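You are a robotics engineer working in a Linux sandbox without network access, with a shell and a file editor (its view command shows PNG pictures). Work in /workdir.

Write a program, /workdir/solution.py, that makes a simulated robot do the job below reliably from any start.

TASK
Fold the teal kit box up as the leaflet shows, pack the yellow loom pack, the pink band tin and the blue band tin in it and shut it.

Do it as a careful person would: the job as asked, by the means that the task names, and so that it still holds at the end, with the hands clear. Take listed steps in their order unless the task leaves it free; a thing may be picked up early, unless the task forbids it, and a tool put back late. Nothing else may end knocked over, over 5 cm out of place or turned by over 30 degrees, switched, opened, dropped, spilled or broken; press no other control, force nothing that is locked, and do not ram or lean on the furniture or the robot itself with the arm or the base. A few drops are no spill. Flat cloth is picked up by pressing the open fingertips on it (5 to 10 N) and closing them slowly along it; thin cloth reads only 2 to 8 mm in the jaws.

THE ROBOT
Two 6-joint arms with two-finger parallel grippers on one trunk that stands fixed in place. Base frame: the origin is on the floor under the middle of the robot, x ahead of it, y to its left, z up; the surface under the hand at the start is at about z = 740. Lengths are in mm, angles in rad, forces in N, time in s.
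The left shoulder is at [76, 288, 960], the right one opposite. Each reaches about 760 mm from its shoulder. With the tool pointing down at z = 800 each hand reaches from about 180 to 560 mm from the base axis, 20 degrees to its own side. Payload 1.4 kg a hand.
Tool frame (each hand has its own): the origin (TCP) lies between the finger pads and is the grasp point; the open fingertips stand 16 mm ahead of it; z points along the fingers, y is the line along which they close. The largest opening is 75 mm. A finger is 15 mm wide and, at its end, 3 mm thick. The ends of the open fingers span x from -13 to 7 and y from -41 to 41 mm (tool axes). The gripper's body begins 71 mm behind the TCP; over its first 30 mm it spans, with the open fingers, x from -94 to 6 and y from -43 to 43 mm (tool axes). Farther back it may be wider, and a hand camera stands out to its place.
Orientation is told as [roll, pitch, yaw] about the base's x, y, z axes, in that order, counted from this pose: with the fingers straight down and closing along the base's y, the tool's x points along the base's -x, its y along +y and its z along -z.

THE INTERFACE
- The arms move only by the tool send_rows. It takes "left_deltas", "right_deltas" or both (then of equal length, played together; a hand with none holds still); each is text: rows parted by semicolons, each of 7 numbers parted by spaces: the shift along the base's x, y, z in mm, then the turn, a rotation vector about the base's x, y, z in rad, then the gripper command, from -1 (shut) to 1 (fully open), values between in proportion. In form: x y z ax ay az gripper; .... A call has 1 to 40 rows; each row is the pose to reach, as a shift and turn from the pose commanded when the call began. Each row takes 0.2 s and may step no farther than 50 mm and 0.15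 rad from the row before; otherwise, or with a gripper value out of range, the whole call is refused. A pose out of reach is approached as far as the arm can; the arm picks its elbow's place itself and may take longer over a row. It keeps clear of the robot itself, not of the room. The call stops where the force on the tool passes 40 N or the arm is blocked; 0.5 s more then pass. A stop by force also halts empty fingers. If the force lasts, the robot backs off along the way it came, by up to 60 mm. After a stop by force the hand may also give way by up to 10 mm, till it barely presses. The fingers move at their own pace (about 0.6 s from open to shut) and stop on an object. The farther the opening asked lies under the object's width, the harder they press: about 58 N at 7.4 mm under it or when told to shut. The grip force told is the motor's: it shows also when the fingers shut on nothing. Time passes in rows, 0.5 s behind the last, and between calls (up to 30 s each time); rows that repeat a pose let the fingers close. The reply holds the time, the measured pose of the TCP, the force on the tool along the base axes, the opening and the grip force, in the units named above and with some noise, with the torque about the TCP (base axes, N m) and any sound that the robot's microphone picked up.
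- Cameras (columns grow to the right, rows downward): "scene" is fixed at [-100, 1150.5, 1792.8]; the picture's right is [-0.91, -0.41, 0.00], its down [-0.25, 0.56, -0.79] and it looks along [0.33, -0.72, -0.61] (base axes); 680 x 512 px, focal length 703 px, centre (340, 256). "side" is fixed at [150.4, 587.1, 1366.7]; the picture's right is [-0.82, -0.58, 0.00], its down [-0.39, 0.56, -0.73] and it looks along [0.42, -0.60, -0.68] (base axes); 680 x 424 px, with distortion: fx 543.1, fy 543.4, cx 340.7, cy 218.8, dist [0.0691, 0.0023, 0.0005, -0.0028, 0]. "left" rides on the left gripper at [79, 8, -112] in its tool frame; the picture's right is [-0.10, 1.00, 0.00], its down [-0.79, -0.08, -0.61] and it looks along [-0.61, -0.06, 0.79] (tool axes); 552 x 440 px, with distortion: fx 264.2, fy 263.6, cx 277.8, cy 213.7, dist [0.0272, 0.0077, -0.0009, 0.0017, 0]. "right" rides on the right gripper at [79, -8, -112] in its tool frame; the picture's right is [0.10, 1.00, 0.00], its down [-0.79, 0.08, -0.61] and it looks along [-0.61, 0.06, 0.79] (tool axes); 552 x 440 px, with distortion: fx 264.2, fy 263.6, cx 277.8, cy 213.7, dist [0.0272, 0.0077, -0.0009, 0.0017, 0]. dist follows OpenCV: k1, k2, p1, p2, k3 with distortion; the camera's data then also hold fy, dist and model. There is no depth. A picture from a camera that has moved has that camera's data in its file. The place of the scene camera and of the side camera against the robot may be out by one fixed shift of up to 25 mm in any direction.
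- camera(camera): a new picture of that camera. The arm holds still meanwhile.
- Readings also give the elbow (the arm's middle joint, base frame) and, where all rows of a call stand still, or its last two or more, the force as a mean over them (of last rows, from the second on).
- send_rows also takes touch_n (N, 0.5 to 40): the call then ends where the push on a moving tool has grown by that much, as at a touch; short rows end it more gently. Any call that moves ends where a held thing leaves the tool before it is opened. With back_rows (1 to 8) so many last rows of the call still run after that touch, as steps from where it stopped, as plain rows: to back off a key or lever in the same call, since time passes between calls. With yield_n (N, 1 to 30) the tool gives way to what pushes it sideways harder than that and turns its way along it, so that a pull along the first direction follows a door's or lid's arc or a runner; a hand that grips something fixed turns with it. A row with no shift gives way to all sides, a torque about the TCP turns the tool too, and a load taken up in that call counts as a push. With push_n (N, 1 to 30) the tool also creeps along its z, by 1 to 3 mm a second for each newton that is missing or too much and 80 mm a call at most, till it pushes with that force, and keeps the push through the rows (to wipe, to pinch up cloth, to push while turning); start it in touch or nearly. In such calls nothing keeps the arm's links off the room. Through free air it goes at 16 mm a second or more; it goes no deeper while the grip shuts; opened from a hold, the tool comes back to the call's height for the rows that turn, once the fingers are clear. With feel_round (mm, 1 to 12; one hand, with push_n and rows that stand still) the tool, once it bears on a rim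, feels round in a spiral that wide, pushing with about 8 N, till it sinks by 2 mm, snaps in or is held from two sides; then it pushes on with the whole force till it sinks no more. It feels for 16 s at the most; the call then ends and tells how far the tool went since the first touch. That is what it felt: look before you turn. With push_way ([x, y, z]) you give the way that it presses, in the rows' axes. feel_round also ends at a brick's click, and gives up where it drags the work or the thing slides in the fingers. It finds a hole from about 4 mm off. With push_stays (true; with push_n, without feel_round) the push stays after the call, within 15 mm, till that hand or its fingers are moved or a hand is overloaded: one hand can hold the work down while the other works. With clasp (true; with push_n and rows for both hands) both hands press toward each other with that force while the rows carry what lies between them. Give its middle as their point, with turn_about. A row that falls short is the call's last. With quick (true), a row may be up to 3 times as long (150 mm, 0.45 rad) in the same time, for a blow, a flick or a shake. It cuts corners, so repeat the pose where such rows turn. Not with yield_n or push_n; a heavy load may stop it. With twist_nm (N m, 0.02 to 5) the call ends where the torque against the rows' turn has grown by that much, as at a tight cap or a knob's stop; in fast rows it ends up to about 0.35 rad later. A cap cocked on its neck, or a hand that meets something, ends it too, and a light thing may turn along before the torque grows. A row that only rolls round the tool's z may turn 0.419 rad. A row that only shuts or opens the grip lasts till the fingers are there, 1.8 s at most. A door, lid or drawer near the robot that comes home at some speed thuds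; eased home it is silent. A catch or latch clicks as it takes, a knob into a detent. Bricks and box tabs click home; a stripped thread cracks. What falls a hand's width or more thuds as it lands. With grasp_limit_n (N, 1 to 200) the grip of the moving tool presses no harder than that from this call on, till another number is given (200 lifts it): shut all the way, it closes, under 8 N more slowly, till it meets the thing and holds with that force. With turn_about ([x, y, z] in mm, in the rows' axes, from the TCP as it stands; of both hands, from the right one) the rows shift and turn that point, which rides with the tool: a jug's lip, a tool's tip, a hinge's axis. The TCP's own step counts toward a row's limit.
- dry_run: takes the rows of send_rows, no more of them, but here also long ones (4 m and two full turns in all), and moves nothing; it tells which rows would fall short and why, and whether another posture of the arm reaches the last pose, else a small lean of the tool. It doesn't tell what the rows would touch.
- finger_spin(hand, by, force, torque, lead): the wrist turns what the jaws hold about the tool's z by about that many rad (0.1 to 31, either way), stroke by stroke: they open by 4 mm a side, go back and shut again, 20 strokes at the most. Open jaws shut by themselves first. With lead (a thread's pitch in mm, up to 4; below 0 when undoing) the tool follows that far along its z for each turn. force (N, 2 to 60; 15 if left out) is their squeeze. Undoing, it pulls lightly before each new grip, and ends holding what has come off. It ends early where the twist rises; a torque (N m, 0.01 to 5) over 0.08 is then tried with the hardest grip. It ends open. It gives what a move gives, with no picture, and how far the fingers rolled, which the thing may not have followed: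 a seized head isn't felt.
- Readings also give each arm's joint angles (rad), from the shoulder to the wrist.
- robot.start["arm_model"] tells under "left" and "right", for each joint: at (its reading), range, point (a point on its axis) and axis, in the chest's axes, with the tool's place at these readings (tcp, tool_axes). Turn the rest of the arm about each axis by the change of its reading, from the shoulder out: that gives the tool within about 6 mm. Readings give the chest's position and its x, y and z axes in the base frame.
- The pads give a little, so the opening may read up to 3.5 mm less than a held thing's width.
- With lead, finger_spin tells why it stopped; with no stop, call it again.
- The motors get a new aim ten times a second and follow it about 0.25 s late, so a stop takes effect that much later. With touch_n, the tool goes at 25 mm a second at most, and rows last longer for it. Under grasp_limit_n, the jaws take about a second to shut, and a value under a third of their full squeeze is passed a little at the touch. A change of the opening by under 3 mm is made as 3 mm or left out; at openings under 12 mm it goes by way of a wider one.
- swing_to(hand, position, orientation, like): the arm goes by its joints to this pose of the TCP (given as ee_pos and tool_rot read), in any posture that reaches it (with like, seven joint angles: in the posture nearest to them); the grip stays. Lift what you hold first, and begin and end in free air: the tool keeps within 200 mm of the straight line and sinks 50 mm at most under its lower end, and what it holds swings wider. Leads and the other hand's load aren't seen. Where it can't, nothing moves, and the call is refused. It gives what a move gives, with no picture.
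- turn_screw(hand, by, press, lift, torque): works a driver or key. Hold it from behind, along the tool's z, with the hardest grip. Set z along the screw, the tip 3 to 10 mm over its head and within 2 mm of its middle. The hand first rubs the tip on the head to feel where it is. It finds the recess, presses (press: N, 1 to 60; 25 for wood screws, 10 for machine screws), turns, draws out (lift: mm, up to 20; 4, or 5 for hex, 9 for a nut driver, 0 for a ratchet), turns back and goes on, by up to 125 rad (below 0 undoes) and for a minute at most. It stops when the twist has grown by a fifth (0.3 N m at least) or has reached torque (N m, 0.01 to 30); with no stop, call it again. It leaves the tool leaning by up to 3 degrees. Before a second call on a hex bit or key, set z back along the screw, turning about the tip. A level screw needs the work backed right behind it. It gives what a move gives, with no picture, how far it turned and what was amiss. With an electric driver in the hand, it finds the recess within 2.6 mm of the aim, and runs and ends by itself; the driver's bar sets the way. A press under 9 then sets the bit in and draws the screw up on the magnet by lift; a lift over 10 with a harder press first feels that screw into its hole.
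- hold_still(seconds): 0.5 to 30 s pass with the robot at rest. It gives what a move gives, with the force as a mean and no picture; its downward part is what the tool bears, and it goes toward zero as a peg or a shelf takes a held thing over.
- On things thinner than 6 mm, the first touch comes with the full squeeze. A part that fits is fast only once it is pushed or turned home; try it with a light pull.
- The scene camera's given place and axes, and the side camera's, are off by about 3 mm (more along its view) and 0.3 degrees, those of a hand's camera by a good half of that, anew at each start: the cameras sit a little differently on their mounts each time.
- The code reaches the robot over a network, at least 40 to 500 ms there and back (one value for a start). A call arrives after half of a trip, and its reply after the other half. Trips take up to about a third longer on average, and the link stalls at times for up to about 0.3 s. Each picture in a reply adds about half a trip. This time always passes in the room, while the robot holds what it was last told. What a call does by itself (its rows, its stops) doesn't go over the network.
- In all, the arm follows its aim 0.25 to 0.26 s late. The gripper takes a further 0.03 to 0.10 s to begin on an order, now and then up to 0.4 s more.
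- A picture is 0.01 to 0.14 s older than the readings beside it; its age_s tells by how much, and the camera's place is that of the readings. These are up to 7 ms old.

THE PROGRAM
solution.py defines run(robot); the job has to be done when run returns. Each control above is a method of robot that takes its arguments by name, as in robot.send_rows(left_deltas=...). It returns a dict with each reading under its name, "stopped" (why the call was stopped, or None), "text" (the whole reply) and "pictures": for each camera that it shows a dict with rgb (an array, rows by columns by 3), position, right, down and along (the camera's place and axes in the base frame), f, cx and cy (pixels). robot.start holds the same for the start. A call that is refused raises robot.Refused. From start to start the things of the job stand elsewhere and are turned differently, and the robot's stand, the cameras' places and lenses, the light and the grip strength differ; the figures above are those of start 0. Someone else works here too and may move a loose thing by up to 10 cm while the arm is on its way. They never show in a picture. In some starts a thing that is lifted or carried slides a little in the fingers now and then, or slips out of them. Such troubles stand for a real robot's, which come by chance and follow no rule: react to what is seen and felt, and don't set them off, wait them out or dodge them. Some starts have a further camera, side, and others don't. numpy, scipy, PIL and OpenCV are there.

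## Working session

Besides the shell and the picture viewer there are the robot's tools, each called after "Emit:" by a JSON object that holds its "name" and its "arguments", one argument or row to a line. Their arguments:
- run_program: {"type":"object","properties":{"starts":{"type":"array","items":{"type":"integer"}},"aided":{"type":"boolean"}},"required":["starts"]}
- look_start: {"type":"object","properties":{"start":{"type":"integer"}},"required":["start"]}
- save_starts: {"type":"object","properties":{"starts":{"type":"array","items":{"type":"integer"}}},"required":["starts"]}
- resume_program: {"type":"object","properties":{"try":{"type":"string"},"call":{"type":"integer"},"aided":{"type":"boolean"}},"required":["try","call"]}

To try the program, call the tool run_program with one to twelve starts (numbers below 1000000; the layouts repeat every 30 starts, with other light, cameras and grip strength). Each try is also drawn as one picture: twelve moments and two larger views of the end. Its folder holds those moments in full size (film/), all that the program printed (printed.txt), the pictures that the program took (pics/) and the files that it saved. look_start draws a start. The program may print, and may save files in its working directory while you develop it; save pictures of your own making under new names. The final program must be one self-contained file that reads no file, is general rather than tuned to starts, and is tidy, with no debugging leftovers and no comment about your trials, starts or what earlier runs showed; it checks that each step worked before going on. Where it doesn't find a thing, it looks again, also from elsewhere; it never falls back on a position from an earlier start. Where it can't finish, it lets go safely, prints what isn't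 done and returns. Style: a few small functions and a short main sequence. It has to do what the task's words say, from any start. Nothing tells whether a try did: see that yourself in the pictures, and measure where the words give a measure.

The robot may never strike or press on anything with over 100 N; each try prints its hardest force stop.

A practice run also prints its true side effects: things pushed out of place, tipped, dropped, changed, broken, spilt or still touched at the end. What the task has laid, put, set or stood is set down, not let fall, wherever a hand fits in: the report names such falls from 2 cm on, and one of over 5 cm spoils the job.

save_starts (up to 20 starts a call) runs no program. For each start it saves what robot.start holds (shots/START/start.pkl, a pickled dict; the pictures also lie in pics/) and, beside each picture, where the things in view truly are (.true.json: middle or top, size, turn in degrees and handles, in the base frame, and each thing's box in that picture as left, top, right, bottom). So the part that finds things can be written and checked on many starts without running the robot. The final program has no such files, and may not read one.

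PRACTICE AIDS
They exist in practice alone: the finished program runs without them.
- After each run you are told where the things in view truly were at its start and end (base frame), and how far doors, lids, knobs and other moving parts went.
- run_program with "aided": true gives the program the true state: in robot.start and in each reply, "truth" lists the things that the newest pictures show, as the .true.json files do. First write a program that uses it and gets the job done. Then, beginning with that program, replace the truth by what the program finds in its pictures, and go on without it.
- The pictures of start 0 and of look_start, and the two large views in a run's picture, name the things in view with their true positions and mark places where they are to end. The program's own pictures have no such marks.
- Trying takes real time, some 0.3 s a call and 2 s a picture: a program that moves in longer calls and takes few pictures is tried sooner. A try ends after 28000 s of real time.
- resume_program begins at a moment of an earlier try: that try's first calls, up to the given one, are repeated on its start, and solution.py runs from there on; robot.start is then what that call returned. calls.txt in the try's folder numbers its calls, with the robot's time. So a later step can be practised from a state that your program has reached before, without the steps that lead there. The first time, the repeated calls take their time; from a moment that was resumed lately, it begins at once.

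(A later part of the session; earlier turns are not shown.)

```bash
cd /workdir && ls && wc -l src/*.py && cat src/a_core.py src/b_see.py
```

```text
bak
dev
pics
runs
shots
solution.py
src
start0
  315 src/a_core.py
  188 src/b_see.py
   87 src/c_survey.py
  117 src/d_hands.py
  121 src/e_walls.py
   81 src/f_sides.py
   75 src/g_lid.py
  112 src/h_goods.py
   51 src/y_main.py
 1147 total
"""Folds the teal kit box, packs the loom pack and the two tins in it and shuts it.

Lengths are in mm and angles in degrees, except for joint angles and rotation vectors (rad).
The box frame lies under the middle of the box's floor: x to the right, y toward the lid, z up.
Hand poses are those of the point between the fingertips, written for the right hand in the box
frame; for the left hand they are mirrored.
"""
import itertools

import cv2
import numpy as np
from numpy.linalg import inv, norm
from scipy.ndimage import map_coordinates
from scipy.optimize import least_squares
from scipy.spatial.transform import Rotation

LEFT, RIGHT = -1, 1
NAME = {LEFT: "left", RIGHT: "right"}
TABLE = 740.0
CARD = 1.5
FREE = (0, 0, 0)


class Trouble(Exception):
    """A step did not work."""


# ---------------------------------------------------------------- poses

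def pose(turn=(0, 0, 0), at=(0, 0, 0)):
    matrix = np.eye(4)
    matrix[:3, :3] = cv2.Rodrigues(np.array(turn, float))[0]
    matrix[:3, 3] = at
    return matrix


def shift(x=0, y=0, z=0):
    return pose(at=(x, y, z))


def rx(angle):
    return pose((np.radians(angle), 0, 0))


def ry(angle):
    return pose((0, np.radians(angle), 0))


def rz(angle):
    return pose((0, 0, np.radians(angle)))


def sin(angle):
    return np.sin(np.radians(angle))


def cos(angle):
    return np.cos(np.radians(angle))


def heading(frame):
    return np.degrees(np.arctan2(frame[1, 0], frame[0, 0]))


def apply(frame, points):
    return np.asarray(points) @ frame[:3, :3].T + frame[:3, 3]


def difference(a, b):
    """The shift and the rotation vector that lead from pose a to pose b."""
    return b[:3, 3] - a[:3, 3], Rotation.from_matrix(b[:3, :3] @ a[:3, :3].T).as_rotvec()


def blend(a, b, share):
    way, turn = difference(a, b)
    return shift(*(a[:3, 3] + way * share)) @ pose(turn * share) @ shift(*-a[:3, 3]) @ a


def steps(a, b, longest, widest):
    way, turn = difference(a, b)
    return int(max(norm(way) / longest, norm(turn) / widest)) + 1


def hand(x=0, y=0, z=0, yaw=0, out=0, front=0):
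    """A hand pose. At yaw 0 the camera is in front and the fingers close along x; at 90 it is
    on the outer side. The hand's body leans outward by `out` and to the front by `front`."""
    return shift(x, y, z) @ ry(out) @ rx(front) @ rz(yaw + 90) @ ry(180)


def back(target, distance):
    """The same pose, drawn back along the fingers."""
    return target @ shift(0, 0, -distance)


def mirrored(side, target):
    return np.diag([side, 1, 1, 1.0]) @ target @ np.diag([1, side, 1, 1.0])


TIP = shift(0, 0, 16)


# ---------------------------------------------------------------- the arms

class Arm:
    """One arm's kinematics, its calibration and what it was last told."""

    JOINTS = [0, 1, 3, 4, 5, 6]
    STIFFNESS = np.array([80, 80, 80, 10, 10, 10.0])
    FRICTION = np.array([0.18, 0.42, 0.35, 0.055, 0.048, 0.042])
    FARTHEST = 110  # with its command much farther off than this, the arm counts as blocked
    # How far joint zeros, the arm's base and its camera's mount may lie from their stated places.
    SPREAD = np.r_[np.radians([1.5, 1, 1, 4, 3, 3, 0.6, 0.9, 3]), 30, 30, 6, np.radians([0.2] * 3), [1.3] * 3]

    def __init__(self, side, start):
        self.side, self.name = side, NAME[side]
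        model, chest = start["arm_model"][self.name], np.array(start["chest position"])
        self.home, self.range, points, axes = (np.array(model[key])[self.JOINTS]
                                               for key in ("at", "range", "point", "axis"))
        self.points, self.axes = points + chest, axes / norm(axes, axis=1)[:, None]
        self.tool = pose(Rotation.from_matrix(np.array(model["tool_axes"]).T).as_rotvec(), model["tcp"] + chest)
        self.error, self.sightings = np.zeros(18), []
        self.drift = np.zeros(6)
        self.told = 75.0
        self.read(start)
        self.rest(self.reading)

    def chain(self, q):
        """The TCP's pose at joint angles q, and each joint's place and axis."""
        frame, points, axes = np.eye(4), [], []
        for point, axis, angle in zip(self.points, self.axes, q - self.home):
            points.append(apply(frame, point))
            axes.append(frame[:3, :3] @ axis)
            joint = pose(axis * angle)
            joint[:3, 3] = point - joint[:3, :3] @ point
            frame = frame @ joint
        return frame @ self.tool, np.array(points), np.array(axes)

    def solve(self, target, q):
        """Joint angles near q for a TCP pose, and by how much they miss it."""
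        for _ in range(40):
            tcp, points, axes = self.chain(q)
            way, turn = difference(tcp, target)
            miss = np.r_[way, 200 * turn]
            if norm(miss) < 0.03:
                break
            jacobian = np.hstack([np.cross(axes, tcp[:3, 3] - points), 200 * axes]).T
            change = np.linalg.solve(jacobian.T @ jacobian + 25 * np.eye(6), jacobian.T @ miss)
            q = q + change * min(1, 0.4 / np.abs(change).max())
        return q, norm(miss)

    def base(self, error=None):
        error = self.error if error is None else error
        return shift(350, 0, TABLE) @ pose(error[6:9], error[9:12]) @ shift(-350, 0, -TABLE)

    def tcp(self, q, error=None):
        """Where the TCP truly is when the joints read q."""
        error = self.error if error is None else error
        return self.base(error) @ self.chain(q + error[:6])[0]

    def tip(self):
        return self.tcp(self.q) @ TIP

    def reach(self, tip, q, margin=0.01):
        """Joint readings near q that bring the fingertips to a pose, or None."""
        q, miss = self.solve(inv(self.base()) @ tip @ inv(TIP), q + self.error[:6])
        q = q - self.error[:6]
        inside = np.all(q > self.range[:, 0] + margin) and np.all(q < self.range[:, 1] - margin)
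        return q if miss < 1 and inside else None

    def levers(self, q):
        """Joint torques per newton at the fingertips."""
        tcp, points, axes = self.chain(q)
        return np.cross(axes, (tcp @ TIP)[:3, 3] - points) / 1000

    def lag(self, q, push):
        """How far the soft joints must be told beyond q to rest there and push so hard."""
        return (self.levers(q) @ push + self.drift * self.FRICTION) / self.STIFFNESS

    def plan(self, tip, push):
        """Works out the TCP pose to command for the next row."""
        q = self.reach(tip, self.goal)
        if q is None:
            raise Trouble(f"the {self.name} hand cannot reach far enough")
        self.drift = np.clip(self.drift + (q - self.goal) / 0.003, -1, 1)
        self.goal, self.aim, self.push = q, tip, push
        tcp = self.chain(q)[0]
        for _ in range(3):
            self.planned = self.chain(q + self.lag(q, push))[0]
            push = push * min(1, self.FARTHEST / norm(difference(tcp, self.planned)[0] + 1e-6))

    def read(self, reply):
        turn = Rotation.from_euler("xyz", reply[self.name + "_tool_rot"]).as_rotvec()
        self.reading = pose(turn, reply[self.name + "_ee_pos"]) @ ry(180)
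        self.q = self.solve(self.reading, np.array(reply[self.name + "_joint angles"])[self.JOINTS])[0]
        self.opening = reply[self.name + "_grip_width"]

    def rest(self, command):
        """Drops what was planned: the next move starts from where the hand is."""
        self.command = self.planned = command
        self.goal, self.aim, self.push, self.width = self.q, self.tip(), np.zeros(3), self.told

    def learn(self, mount, camera):
        """Refits the calibration with one more true pose of the hand's camera; returns the worst misfit."""
        self.sightings.append((self.q, mount, camera))

        def misfit(scaled):
            error, parts = scaled * self.SPREAD, [scaled]
            for q, mount, camera in self.sightings:
                to_tip = inv(mount) @ TIP
                way, turn = difference(self.camera(q, mount, error) @ to_tip, camera @ to_tip)
                parts += [way, 220 * turn]
            return np.concatenate(parts)

        fit = least_squares(misfit, self.error / self.SPREAD, loss="soft_l1", f_scale=2, max_nfev=8)
        self.correct(fit.x * self.SPREAD)
        return np.abs(fit.fun[18:]).max()

    def correct(self, error):
        self.error = error
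        self.aim = self.tcp(self.goal) @ TIP

    def camera(self, q, mount, error=None):
        error = self.error if error is None else error
        return self.tcp(q, error) @ mount @ pose(error[12:15], error[15:])


class Rig:
    """The robot, and what is known of the box: its pose and the angles of its folds."""

    def __init__(self, robot):
        self.robot = robot
        self.arms = {side: Arm(side, robot.start) for side in NAME}
        self.box, self.folds = np.eye(4), {}
        self.holder, self.heard = None, ""

    def aim(self, side):
        return mirrored(side, inv(self.box) @ self.arms[side].aim)

    def tip(self, side):
        return mirrored(side, inv(self.box) @ self.arms[side].tip())

    def move(self, side, *keys, step=12, wait=1, **options):
        """Leads a hand through keys: each a pose, or (pose, opening) or (pose, opening, push)."""
        self.together({side: keys}, step, wait, **options)

    def together(self, keys, step=12, wait=1, **options):
        """The same for one or both hands; they arrive at their keys at the same time."""
        arms = [self.arms[side] for side in keys]
        try:
            rows = [row for goals in zip(*keys.values()) for row in self.leg(arms, goals, step)]
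            rows += rows[-1:] * wait
            for first in range(0, len(rows), 40):
                self.send(arms, rows[first:first + 40], options)
        except Trouble:
            for arm in arms:
                arm.rest(arm.command)
            raise

    def leg(self, arms, keys, step):
        """The rows up to each arm's next key: for each arm a TCP command and an opening."""
        goals, count = [], 1
        for arm, key in zip(arms, keys):
            target, width, push = (*key, None)[:3] if isinstance(key, tuple) else (key, None, None)
            target = self.box @ mirrored(arm.side, target)
            width = arm.width if width is None else min(width, 75)
            push = arm.push if push is None else self.box[:3, :3] @ np.multiply(push, (arm.side, 1, 1))
            count = max(count, steps(arm.aim, target, step, 0.1),
                        int(max(abs(width - arm.width) / 13, norm(push - arm.push) / 2.6)) + 1)
            goals.append((target, width, push))
        for left in range(count, 0, -1):
            last = [arm.planned for arm in arms]
            for arm, (target, width, push) in zip(arms, goals):
                arm.width += (width - arm.width) / left
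                arm.plan(blend(arm.aim, target, 1 / left), arm.push + (push - arm.push) / left)
            parts = max(steps(old, arm.planned, 48, 0.145) for old, arm in zip(last, arms))
            for part in range(1, parts + 1):
                yield [(blend(old, arm.planned, part / parts), arm.width) for old, arm in zip(last, arms)]

    def send(self, arms, rows, options):
        deltas = {}
        for arm, own in zip(arms, zip(*rows)):
            numbers = [np.r_[(*difference(arm.command, command), width / 37.5 - 1)] for command, width in own]
            deltas[arm.name + "_deltas"] = ";".join(" ".join(f"{v:.4f}" for v in row) for row in numbers)
        if "fall short" in self.robot.dry_run(**deltas)["text"]:
            raise Trouble("a move would fall short")
        reply = self.robot.send_rows(**deltas, **options)
        self.heard += reply["text"]
        for arm, (command, width) in zip(arms, rows[-1]):
            arm.command, arm.told = command, width
        for arm in self.arms.values():
            arm.read(reply)
        if reply["stopped"]:
            for arm in self.arms.values():
                arm.rest(arm.reading)
            raise Trouble(f"the move was stopped: {reply['stopped']}")

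    def grasp(self, side, force=200):
        """Shuts the fingers with no more than that force; returns the opening."""
        self.move(side, (self.aim(side), 0), wait=3, grasp_limit_n=force)
        for _ in range(4):
            before = self.arms[side].opening
            self.move(side, self.aim(side), wait=0)
            if before - self.arms[side].opening < 0.5:
                break
        return self.arms[side].opening

    def view(self, camera):
        """A new picture of a hand's camera (given by its side) or of a fixed one (by name)."""
        name = NAME.get(camera, camera)
        view = View(self.robot.camera(camera=name)["pictures"][name])
        if camera in NAME:
            arm = self.arms[camera]
            view.mount = inv(arm.reading) @ view.pose
            view.pose = arm.camera(arm.q, view.mount)
        return view


# ---------------------------------------------------------------- the box's shape

def symmetric(half):
    return half + [(-x, y) for x, y in reversed(half)]


def blank_panels():
    """For each panel of the flat blank: its parent, a point of its crease, its way out, its rim."""
    panels = {
        "floor": (None, (0, 0), (0, 1), symmetric([(85.7, -51), (85.7, 51)])),
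        "front": ("floor", (0, -51), (0, -1), symmetric([(7.5, -94), (10.5, -101.2), (83.3, -101.2), (83.3, -51)])),
        "back": ("floor", (0, 51), (0, 1), symmetric([(83.3, 51), (83.3, 100), (77.2, 101)])),
        "lid": ("back", (0, 101), (0, 1), symmetric([(77.2, 101), (77.2, 200.6)])),
        "tuck": ("lid", (0, 200.6), (0, 1), symmetric([(72, 200.6), (72, 228), (65.6, 241.5), (52, 245.8)]))}
    ear = [(83.3, 53), (129.8, 56.7), (129.8, 83.8), (105, 98.3), (83.3, 99.6)]
    wing = [(77.2, 103.5), (86, 106), (96.4, 113), (107.5, 127), (118.5, 146), (118.5, 182), (77.2, 196.5)]
    for side in NAME:
        for name, parent, rim in (
                ("front ear", "front", [(x, -y) for x, y in ear]), ("back ear", "back", ear), ("wing", "lid", wing),
                ("outer", "floor", [(85.7, -52.6), (135.7, -52.6), (135.7, 52.6), (85.7, 52.6)]),
                ("top", ("outer", side), [(135.7, -48.8), (140.4, -48.6), (140.4, 48.6), (135.7, 48.8)]),
                ("inner", ("top", side), [(140.4, -48.6), (189, -45.7), (189, 45.7), (140.4, 48.6)])):
            rim = [(side * x, y) for x, y in rim]
            panels[name, side] = parent, rim[0], (side, 0), rim
    return panels


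def rim_samples(rim, spacing=3.0):
    """Points along a rim, each with the rim's direction and its outward normal."""
    rim = np.array(rim, float)
    sense = np.sign(cv2.contourArea(rim.astype(np.float32), True))
    for a, b in zip(rim, np.roll(rim, -1, 0)):
        along = (b - a) / norm(b - a)
        for t in np.linspace(0, 1, int(norm(b - a) / spacing) + 2)[:-1]:
            yield [*(a + t * (b - a)), 0], [*along, 0], [sense * along[1], -sense * along[0], 0]


PANELS = blank_panels()
RIMS = [np.array(list(rim_samples(panel[3]))) for panel in PANELS.values()]
OWNER = np.concatenate([np.full(len(rim), i) for i, rim in enumerate(RIMS)])
SAMPLES = np.concatenate(RIMS)


def panel_frames(folds):
    frames = {None: shift(z=CARD / 2)}
    for name, (parent, crease, way, _) in PANELS.items():
        turn = np.radians(folds.get(name, 0)) * np.array([way[1], -way[0], 0])
        frames[name] = frames[parent] @ shift(*crease) @ pose(turn) @ shift(*np.negative(crease))
    return np.array([frames[name] for name in PANELS])


def placed(frames, owner, points):
    return np.einsum("nij,nj->ni", frames[owner, :3, :3], points) + frames[owner, :3, 3]


# ---------------------------------------------------------------- seeing the box

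class View:
    """A picture with its camera. `card` is 1 on teal, -1 on the light table and 0 where unsure."""

    def __init__(self, picture):
        self.rgb = picture["rgb"].astype(np.float32)
        axes = np.array([picture["right"], picture["down"], picture["along"]]).T
        self.pose = pose(Rotation.from_matrix(axes).as_rotvec(), picture["position"])
        self.focal = np.array([picture["f"], picture.get("fy", picture["f"])])
        self.centre = np.array([picture["cx"], picture["cy"]])
        self.lens = picture.get("dist", np.zeros(5))
        smooth = cv2.GaussianBlur(self.rgb, (0, 0), 0.8) + 6
        cyan = smooth[..., 1:].mean(2)
        self.teal = (cyan - smooth[..., 0]) / (cyan + smooth[..., 0])
        light = np.clip((smooth[..., 0] - 70) / 25, 0, 1)
        self.card = np.clip((self.teal - 0.15) / 0.08, -light, 1)

    def project(self, points, camera=None):
        local = apply(inv(self.pose if camera is None else camera), points)
        depth = np.maximum(local[..., 2], 1)
        x, y = np.clip(local[..., 0] / depth, -3, 3), np.clip(local[..., 1] / depth, -3, 3)
        k1, k2, p1, p2, k3 = self.lens
        r = x * x + y * y
        gain = 1 + r * (k1 + r * (k2 + r * k3))
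        return np.stack([x * gain + 2 * p1 * x * y + p2 * (r + 2 * x * x),
                         y * gain + 2 * p2 * x * y + p1 * (r + 2 * y * y)], -1) * self.focal + self.centre


def pick(image, pixels, outside=0.0):
    return map_coordinates(image, [pixels[..., 1], pixels[..., 0]], order=1, cval=outside)


def beyond(name, folds):
    """Whether a panel moves with one of these folds."""
    return name is not None and (name in folds or beyond(PANELS[name][0], folds))


def outline(view, box, folds, without=()):
    """The box's silhouette: for each point its panel, its place on that, its pixel and normal."""
    shown = np.array([not beyond(name, without) for name in PANELS])
    frames = box @ panel_frames(folds)
    point, along, outward = SAMPLES[:, 0], SAMPLES[:, 1], SAMPLES[:, 2]
    at, ahead, outside, above = (view.project(placed(frames, OWNER, point + d)) for d in (0, along, outward, (0, 0, 1)))
    normal = (ahead - at)[:, ::-1] * (1, -1)
    normal /= norm(normal, axis=1)[:, None] + 1e-9
    normal *= np.sign(((outside - at) * normal).sum(1))[:, None]
    face = np.sign(((above - at) * normal).sum(1))[:, None] * CARD / 2
    mask = np.zeros(view.card.shape, np.uint8)
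    for index in np.flatnonzero(shown):
        cv2.fillPoly(mask, [np.int32(at[OWNER == index] * 8)], 1, shift=3)
    at = at + face * (above - at)
    keep = np.all([pick(mask, at + d * normal, 1) == 0 for d in (2.5, 5)], 0) & shown[OWNER]
    return OWNER[keep], (point + face * (0, 0, 1))[keep], at[keep], normal[keep]


def agreement(view, box, folds):
    """How many points of the silhouette have card inside and table outside, less those reversed."""
    _, _, at, normal = outline(view, box, folds)
    return (pick(view.card, at - 3 * normal) - pick(view.card, at + 3 * normal)).sum() / 2


def search(view, box, folds, reach, turn, without=()):
    """The best pose of the box on the table within so many mm and degrees of the given one."""
    while reach > 3:
        owner, points, at, normal = outline(view, box, folds, without)
        if len(owner) < 20:
            break
        some = np.linspace(0, len(owner) - 1, 150).astype(int)
        points = placed(panel_frames(folds), owner[some], points[some])
        count = 21 if reach > 40 else 9
        gap = 2 * reach / (count - 1) * view.focal[0] / norm(view.pose[:3, 3] - box[:3, 3])
        card = cv2.GaussianBlur(view.card, (0, 0), max(gap / 2.5, 1))
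        steps = np.linspace(-reach, reach, count)
        ways = np.array([(x, y, 0) for x in steps for y in steps])
        best = []
        for angle in np.linspace(-turn, turn, count):
            pixels = view.project(apply(box @ rz(angle), points) + ways[:, None])
            across = normal[some] * max(gap * 0.6, 2.5)
            score = (pick(card, pixels - across) - pick(card, pixels + across)).sum(1)
            best.append((score.max(), angle, ways[score.argmax()]))
        _, angle, way = max(best, key=lambda each: each[0])
        box = shift(*way) @ box @ rz(angle)
        reach, turn = reach * 2.5 / (count - 1), turn * 3 / (count - 1)
    return box


def edges(view, at, normal, span):
    """Where the picture changes from card to table within `span` pixels of each point."""
    steps = np.arange(-span - 3, span + 3.1, 0.5)
    line = at[:, None] + steps[:, None] * normal[:, None]
    teal, red = pick(view.teal, line, np.nan), pick(view.rgb[..., 0], line, np.nan)
    valid = (teal[:, :-12] - teal[:, 12:] > 0.15) & (red[:, 12:] > red[:, :-12] * 1.6 + 10) & (red[:, 12:] > 70)
    strength = np.nan_to_num(valid * (red[:, 7:-5] - red[:, 5:-7]))
    best = strength.argmax(1)
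    ramp = np.take_along_axis(red, best[:, None] + np.arange(13), 1)
    low, high = ramp[:, :2].mean(1)[:, None], ramp[:, -2:].mean(1)[:, None]
    offset = steps[best] + 6.05 - 0.5 * np.clip((ramp - low) / (high - low + 1e-6), 0, 1).sum(1)
    return at + np.nan_to_num(offset)[:, None] * normal, (strength.max(1) > 8) & np.isfinite(offset)


def refine(view, box, folds, loose=(), camera_spread=(0.004, 1.2), box_spread=20.0):
    """Fits the camera's pose, the box's pose and the loose folds to the edges in the picture.
    Returns them with the number of edge points that agree."""
    spread = np.r_[np.repeat(camera_spread, 3), box_spread, box_spread, box_spread / 2, [15] * len(loose)]
    start, scaled, agreeing = view.pose, np.zeros(len(spread)), 0

    def state(scaled):
        x = scaled * spread
        angles = {**folds, **{name: folds.get(name, 0) + d for name, d in zip(loose, x[9:])}}
        return start @ pose(x[:3], x[3:6]), box @ shift(x[6], x[7]) @ rz(x[8]), angles

    for span in (12, 7, 4, 2):
        view.pose, *shape = state(scaled)
        owner, points, at, normal = outline(view, *shape)
        target, found = edges(view, at, normal, span)
        if found.sum() < 25:
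            agreeing = 0
            break
        owner, points, target, normal = owner[found], points[found], target[found], normal[found]

        def misfit(scaled):
            camera, place, angles = state(scaled)
            pixels = view.project(placed(place @ panel_frames(angles), owner, points), camera)
            off, soft = ((pixels - target) * normal).sum(1), max(span / 5, 0.5)
            return np.r_[np.sign(off) * np.sqrt(np.log1p((off / soft) ** 2)) * 0.4, scaled]

        fit = least_squares(misfit, scaled, method="lm", max_nfev=12 * len(scaled))
        scaled, agreeing = fit.x, int((np.abs(fit.fun[:len(owner)]) < 0.55).sum())
    view.pose = start
    return (*state(scaled), agreeing)
```

```bash
cd /workdir && cat src/c_survey.py src/d_hands.py src/e_walls.py
```

```text
# ---------------------------------------------------------------- finding the blank

def spot(x, y, turn=0):
    """A box frame at a place on the table, turned by so much from facing the robot."""
    return shift(x, y, TABLE) @ rz(turn - 90)


def seen_from(rig, side, frame):
    """Turns hand poses in another box frame into poses in the present one."""
    flip = np.diag([side, 1, 1, 1.0])
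    return flip @ inv(rig.box) @ frame @ flip


def stand_aside(rig, *sides):
    keys = {}
    for side in sides:
        frame = spot(330, np.clip(rig.box[1, 3], 0, 200))
        keys[side] = [(seen_from(rig, side, frame) @ hand(260, -20, 170, 30, 5, 15), None, FREE)]
    rig.together(keys, step=40, wait=0)


def look(rig, side, *loose):
    """Finds the box anew with a hand's camera and measures the loose folds."""
    frame = spot(np.clip(rig.box[0, 3], 365, 400), rig.box[1, 3])
    rig.move(side, (seen_from(rig, side, frame) @ hand(75, -40, 165, 25, 12, 20), 0, FREE), step=35, wait=2)
    view, fits = rig.view(side), []
    for box in (rig.box, *(search(view, rig.box, rig.folds, 110, 25, without) for without in {(), loose})):
        folds = dict(rig.folds)
        for name in loose:
            folds[name] = max(range(-50, 140, 3), key=lambda angle: agreement(view, box, {**folds, name: angle}))
        fits.append(refine(view, box, folds, loose))
    _, rig.box, rig.folds, agreeing = max(fits, key=lambda fit: fit[3])
    return agreeing


def find_blank(rig, views):
    """Takes the blank's rough pose from the picture that shows it best."""
    found = [(search(view, spot(360, 130), {}, 240, 60), view) for view in views]
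    box, view = max(found, key=lambda each: agreement(each[1], each[0], {}))
    seen = agreement(view, box, {}) > 220
    rig.box = box if seen else spot(360, 130)
    return seen


def calibrate(rig, side):
    """Looks at the blank from several postures to learn where the hand truly is."""
    arm, misfit = rig.arms[side], 0
    frame = spot(np.clip(rig.box[0, 3] + 40, 365, 390), np.clip(rig.box[1, 3], 40, 160 if side == LEFT else 110))
    for x, y, z, *turns in ((75, -40, 165, 25, 12, 20), (30, -30, 120, 0, 0, 15), (90, -20, 85, -10, 40, 5),
                            (30, 0, 70, 10, 0, 28), (60, -20, 110, 45, -5, 15), (110, 10, 80, 50, 25, 22),
                            (130, 30, 110, 90, 10, 10), (100, 0, 70, 90, 38, 10), (70, 20, 70, 70, 15, -8)):
        rig.move(side, (seen_from(rig, side, frame) @ hand(x, y, z, *turns), 30), step=35, wait=2)
        view = rig.view(side)
        view.pose = rig.box @ inv(search(view, rig.box, {}, 40 if arm.sightings else 90, 10)) @ view.pose
        camera, _, _, agreeing = refine(view, rig.box, {}, camera_spread=(0.05, 15), box_spread=0.01)
        if agreeing > 110:
            misfit = arm.learn(view.mount, camera)
    stand_aside(rig, side)
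    if DEBUG: print('calibrated', side, len(arm.sightings), round(misfit, 1))
    return len(arm.sightings) >= 6 and misfit < 12


def survey(rig):
    """Finds the blank and calibrates both arms on it; begins anew if it did not lie still meanwhile."""
    views = [View(picture) for picture in rig.robot.start["pictures"].values()]
    for _ in range(4):
        seen = find_blank(rig, views)
        stand_aside(rig, LEFT, RIGHT)
        if seen and calibrate(rig, LEFT) and calibrate(rig, RIGHT):
            # The box was only roughly found: what both arms agree on as their offset is rather the box's.
            common = np.zeros(18)
            common[8:11] = np.mean([arm.error[8:11] for arm in rig.arms.values()], 0)
            rig.box = before = inv(rig.arms[LEFT].base(common)) @ rig.box
            for arm in rig.arms.values():
                arm.correct(arm.error - common)
            look(rig, LEFT)
            if DEBUG: print('still', difference(before, rig.box)[0])
            if steps(before, rig.box, 7, 0.05) == 1:
                return
        stand_aside(rig, LEFT, RIGHT)
        for arm in rig.arms.values():
            arm.sightings = []
            arm.correct(np.zeros(18))
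        views = [rig.view(name) for name in rig.robot.start["pictures"]]
    raise Trouble("the flat box was not seen clearly")


# ---------------------------------------------------------------- holding and moving the box

READY = (190, -25, 110, 50, 25, 12)


def lowest(target, width=0):
    """How far the lowest corner of the fingertips lies under the point between them."""
    return -min((target[:3, :3] @ (x, y, 0))[2] for x in (-5, 6) for y in (-3 - width / 2, 3 + width / 2))


def on_card(target, width=0):
    return shift(z=CARD + lowest(target, width) - 1) @ target


def press(rig, target, width, force):
    """Sets the right hand's fingertips down and presses."""
    rig.move(RIGHT, (back(shift(z=35) @ target, 55), width, FREE), shift(z=12) @ target, step=30, wait=0)
    rig.move(RIGHT, target, (target, None, (0, 0, -1.5)), (target, None, (0, 0, -force)), step=5)


def press_on(rig, x, y):
    """Holds flat card down with two fingertips, the right hand leaning out of the other's way."""
    turn = np.interp(rig.box[:2, 3].sum(), (500, 620), (0, -25))
    press(rig, on_card(shift(x, y) @ rz(turn) @ hand(yaw=90, out=38), 64), 64, 18)


def lift_off(rig, *sides):
    rig.together({side: [(rig.aim(side), None, FREE), shift(z=12) @ rig.aim(side),
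                         back(shift(z=45) @ rig.aim(side), 25)] for side in sides}, step=25, wait=0)


def drag(rig, goal, sides=(LEFT, RIGHT), force=5):
    """Slides the open blank to a new place under the fingertips."""
    starts, ends, far = {}, {}, np.clip((rig.box[0, 3] - 290) / 100, 0, 1)
    for side in sides:
        turned = seen_from(rig, side, spot(0, 0)) @ hand(yaw=75, out=28, front=12 * far)
        turned[:3, 3] = 0
        place = (112 - side * np.interp(rig.box[1, 3], (90, 170), (30, 0)), 25 - 35 * far, 0)
        starts[side] = shift(*place) @ on_card(turned)
        ends[side] = shift(*apply(seen_from(rig, side, goal), place)) @ on_card(turned)
    rig.together({side: [(back(at, 70), 0, FREE), shift(z=12) @ at] for side, at in starts.items()}, step=30, wait=0)
    rig.together({side: [at, (at, None, (0, 0, -1.5)), (at, None, (0, 0, -force))] for side, at in starts.items()}, step=5)
    keys = {}
    for side in sides:
        way, off = ends[side][:3, 3] - starts[side][:3, 3], rig.tip(side)[:3, 3] - starts[side][:3, 3]
        off, push = shift(*off[:2]), force * (0.36 * way / max(norm(way), 5) - (0, 0, 1))
        keys[side] = [(off @ starts[side], None, push), off @ ends[side]]
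    rig.together(keys, step=12)
    rig.box = goal
    for side in sides:
        rig.arms[side].aim = rig.arms[side].tip()
    lift_off(rig, *sides)


def free_blank(rig, places):
    """The goods' board may lie on the blank's flap: holds the board and draws the blank away from it."""
    first, middle, last = sorted((place[:2, 3] for place in places.values()), key=lambda at: at[1])
    across = (last - first)[::-1] * (48, -48) / norm(last - first)
    beside = min(middle + across, middle - across, key=lambda at: abs(at[0] - 370))
    for force in (10, 14, 18):
        gap = apply(rig.box, SAMPLES[:, 0])[:, 1].min() - last[1]
        if gap > 72:
            return
        press(rig, inv(rig.box) @ spot(*beside) @ hand(z=BOARD + 1, front=15), 0, 3)
        drag(rig, shift(0, 92 - gap) @ rig.box, [LEFT], force)
        lift_off(rig, RIGHT)
        look(rig, LEFT)
    raise Trouble("the flat box did not come free of the board")


def bring(rig, goal):
    """Drags the blank till it is seen to lie near the goal."""
    for _ in range(3):
        if steps(rig.box, goal, 20, 0.1) == 1:
            break
        drag(rig, goal)
        look(rig, LEFT)


def clamp(rig, side, grip):
    """Shuts the fingers on the front wall and presses the box on the table."""
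    rig.move(side, (grip, 0), (grip, None, FREE), wait=2)
    if not 0.5 < rig.arms[side].opening < 3:
        raise Trouble("the front wall is not between the fingers")
    rig.move(side, (grip, None, (0, 0, -15)))
    rig.holder = side


def let_go(rig):
    side, rig.holder = rig.holder, None
    if side:
        aim = rig.aim(side)
        rig.move(side, (aim, None, FREE), (aim, rig.arms[side].opening + 18), aim, back(aim, 55), hand(*READY), step=20, wait=0)


def hold(rig, side):
    """Takes the box by its upright front wall."""
    if rig.holder != side:
        let_go(rig)
        look(rig, side)
        grip = hand(53, -51, 38, 90, 50)
        rig.move(side, (back(shift(z=40) @ grip, 30), 30, FREE), back(grip, 35), grip, step=20, wait=0)
        clamp(rig, side, grip)


def carry(rig, goal, *helpers):
    """Moves the held box just clear of the table."""
    keys = {}
    for side in (rig.holder, *helpers):
        grip = rig.aim(side)
        moved = seen_from(rig, side, goal) @ grip
        keys[side] = [(grip, None, FREE), shift(z=3) @ grip, shift(z=3) @ moved, moved,
                      (moved, None, (0, 0, -15 * (side == rig.holder)))]
    rig.together(keys, wait=2)
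    rig.box = goal


# ---------------------------------------------------------------- the front and back walls

def flip(rig, crease, y, length, grip):
    """Raises a flat flap on the left by the grip of one finger pad on its edge, and pinches it.
    The hand is turned so that the pad meets the edge with its lowest corner."""
    turned = hand(yaw=-12, out=4, front=3.5)

    def pad(reach, height):
        return shift(crease + reach, y, height + lowest(turned)) @ turned @ shift(0, 27.5)

    def lead(*keys, step=4):
        """The right hand, which holds the card down, pushes against the left so that the card stays."""
        holding = [(rig.aim(RIGHT), None, (push[0] / 2, 0, -18)) for _, _, push in keys]
        rig.together({LEFT: keys, RIGHT: holding}, step)

    def stroke(force):
        rig.move(LEFT, (pad(length + 10, 12), 55, FREE), step=20, wait=0)
        rig.move(LEFT, pad(length + 9, 1), (pad(length + 8, -1), None, (0, 0, -2)), step=4)
        table = (rig.tip(LEFT) - pad(0, 0))[2, 3]

        def arc(angle, force, under=0):
            across = min(angle / 10, 1.5)
            push = (-force * cos(angle) - across * sin(angle), 0, across * cos(angle) - force * sin(angle))
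            return pad(length * cos(angle), table + length * sin(angle) - under), None, push

        lead((pad(length, table), None, (-2, 0, -2)), (pad(length, table), None, (-force, 0, -2)))
        off = -3 - (rig.tip(LEFT) - pad(length, 0))[0, 3]
        rig.box = rig.box @ shift(off * (abs(off) < 9))
        lead(arc(0, force), arc(15, force), arc(32, force))
        return arc(45, 4, 2), arc(58, 2, 4), arc(72, 1, 9)

    for force in (9, 11):
        rig.move(LEFT, (pad(length + 10, 50), 55, FREE), step=35, wait=0)
        # The first stroke only sets the edge off the table, so that the second takes it higher on the pad.
        stroke(force)
        lead((pad(length, 22), None, FREE), step=12)
        lead(*stroke(force - 2), step=5)
        lead((shift(-15) @ grip, None, FREE), (grip, 4, FREE), (grip, 0, FREE), (grip, 0, FREE), step=7)
        if 0.5 < rig.arms[LEFT].opening < 3:
            return
    raise Trouble("a flap did not come off the table")


def drop_flap(rig):
    aim = rig.aim(LEFT)
    rig.move(LEFT, (aim, None, FREE), (shift(14) @ aim, 50), back(shift(25) @ aim, 45), wait=0)


def start_back_wall(rig, goal):
    """Lifts the lid by a wing, takes the box to `goal` and there bends the back wall half way up."""
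    grip = hand(77.2, 158, 20, 0, 6, 0)

    def held(wall, lid):
        return shift(0, 51 + 50 * cos(wall), 50 * sin(wall)) @ rx(lid) @ shift(0, -101) @ grip

    press_on(rig, 58, np.interp(rig.box[:2, 3].sum(), (520, 570), (120, 80)))
    flip(rig, 77.2, 168, 41.3, grip)
    lift_off(rig, RIGHT)
    stand_aside(rig, RIGHT)
    rig.move(LEFT, *[seen_from(rig, LEFT, blend(rig.box, goal, share ** 2)) @ held(15 * share, 56 * share)
                     for share in np.linspace(0, 1, 8)])
    rig.box = goal @ shift(0, -4)
    press_on(rig, 60, -5)
    rig.move(LEFT, (held(45, 56), None, (0, -0.5, 0.5)), (held(65, 56), None, (0, -1.5, 0.5)), (held(85, 56), None, (0, -2.2, 0)))
    rig.move(LEFT, (held(60, 52), None, FREE), held(38, 42), wait=0)
    drop_flap(rig)
    rig.folds.update({"back": 37, ("wing", LEFT): 43})


def start_front_wall(rig):
    """Bends the front wall by its ear, far enough for a finger to get behind its edge."""
    grip, crease = hand(83.3, -77, 22, 0, 6, np.interp(rig.box[0, 3], (385, 415), (8, 14))), shift(0, -51)

    def held(wall):
        return crease @ rx(-wall) @ inv(crease) @ grip

    rig.move(LEFT, hand(125, 20, 110, 0, 6, 6), step=30, wait=0)
    flip(rig, 83.3, -69, 46.5, grip)
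    rig.move(LEFT, held(14), held(28), held(46), wait=2)
    rig.move(LEFT, held(22), wait=0)
    drop_flap(rig)
    lift_off(rig, RIGHT)
    rig.folds.update({"front": 19, ("front ear", LEFT): 45})


def fold_back_wall(rig):
    """Pushes the back wall so far over that it springs back to upright. The finger starts behind
    the lid, since it would bend the ear if it came behind the wall while that leans back."""
    def finger(y, z, ahead=0, down=0, out=50):
        return hand(64, y, z, 0, out, 3), 0, (0, -ahead, -down)

    press_on(rig, 155, 0)
    rig.move(LEFT, (hand(180, 100, 70, 0, 35, 20), 0), hand(150, 112, 14, 0, 39, 16), step=25, wait=0)
    rig.move(LEFT, finger(112, 14), finger(105, 35), finger(85, 55, 0.7), finger(60, 65, 1.2), finger(46, 62, 1.5))
    rig.move(LEFT, finger(48, 42, 2.2), finger(38, 40, 2.6), finger(26, 36, 2.8, 1), finger(18, 28, 2.8, 2.5, 44),
             finger(14, 20, 3.8, 6, 30), finger(11, 13, 4.2, 8, 18), step=8)
    for force in range(9, 30):
        _, y, z = rig.tip(LEFT)[:3, 3]
        if np.degrees(np.arctan2(z, y - 51)) > 157:
            break
        rig.move(LEFT, finger(11, 13, min(3 + force / 7, 5), force, 18))
    rig.move(LEFT, finger(14, 20, 3, 6, 25), finger(16, 28, 1, 2, 40), finger(30, 38), finger(50, 42), finger(72, 40),
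             hand(160, 85, 45, 0, 38, 17), wait=0)
    rig.move(LEFT, hand(190, 70, 70, 0, 35, 20), hand(*READY), step=25, wait=0)
    lift_off(rig, RIGHT)
    rig.folds.update({"back": 88, ("wing", LEFT): 35, ("front ear", LEFT): 38, ("back ear", LEFT): -20, ("back ear", RIGHT): -20})


def raise_front_wall(rig):
    """Pushes the front wall upright with one finger and takes the box by it."""
    def pad(wall, radius=49, under=10, front=16):
        return hand(50, -51 - radius * cos(wall), radius * sin(wall) - under, 90, 38, front) @ shift(0, -18)

    press(rig, on_card(hand(56, 9, front=42), 44), 44, 15)
    rig.move(LEFT, (shift(z=55) @ pad(15, 62), 36), pad(15, 62), step=20, wait=0)
    rig.move(LEFT, *[(pad(wall), None, (0, 1.5, 0.5)) for wall in (18, 30, 45, 60, 72)], (pad(90, 44, 10, 5), None, (0, 2.4, 0)), step=7)
    rig.folds["front"] = 90
    clamp(rig, LEFT, hand(50, -51, 33, 90, 38))
    lift_off(rig, RIGHT)
```

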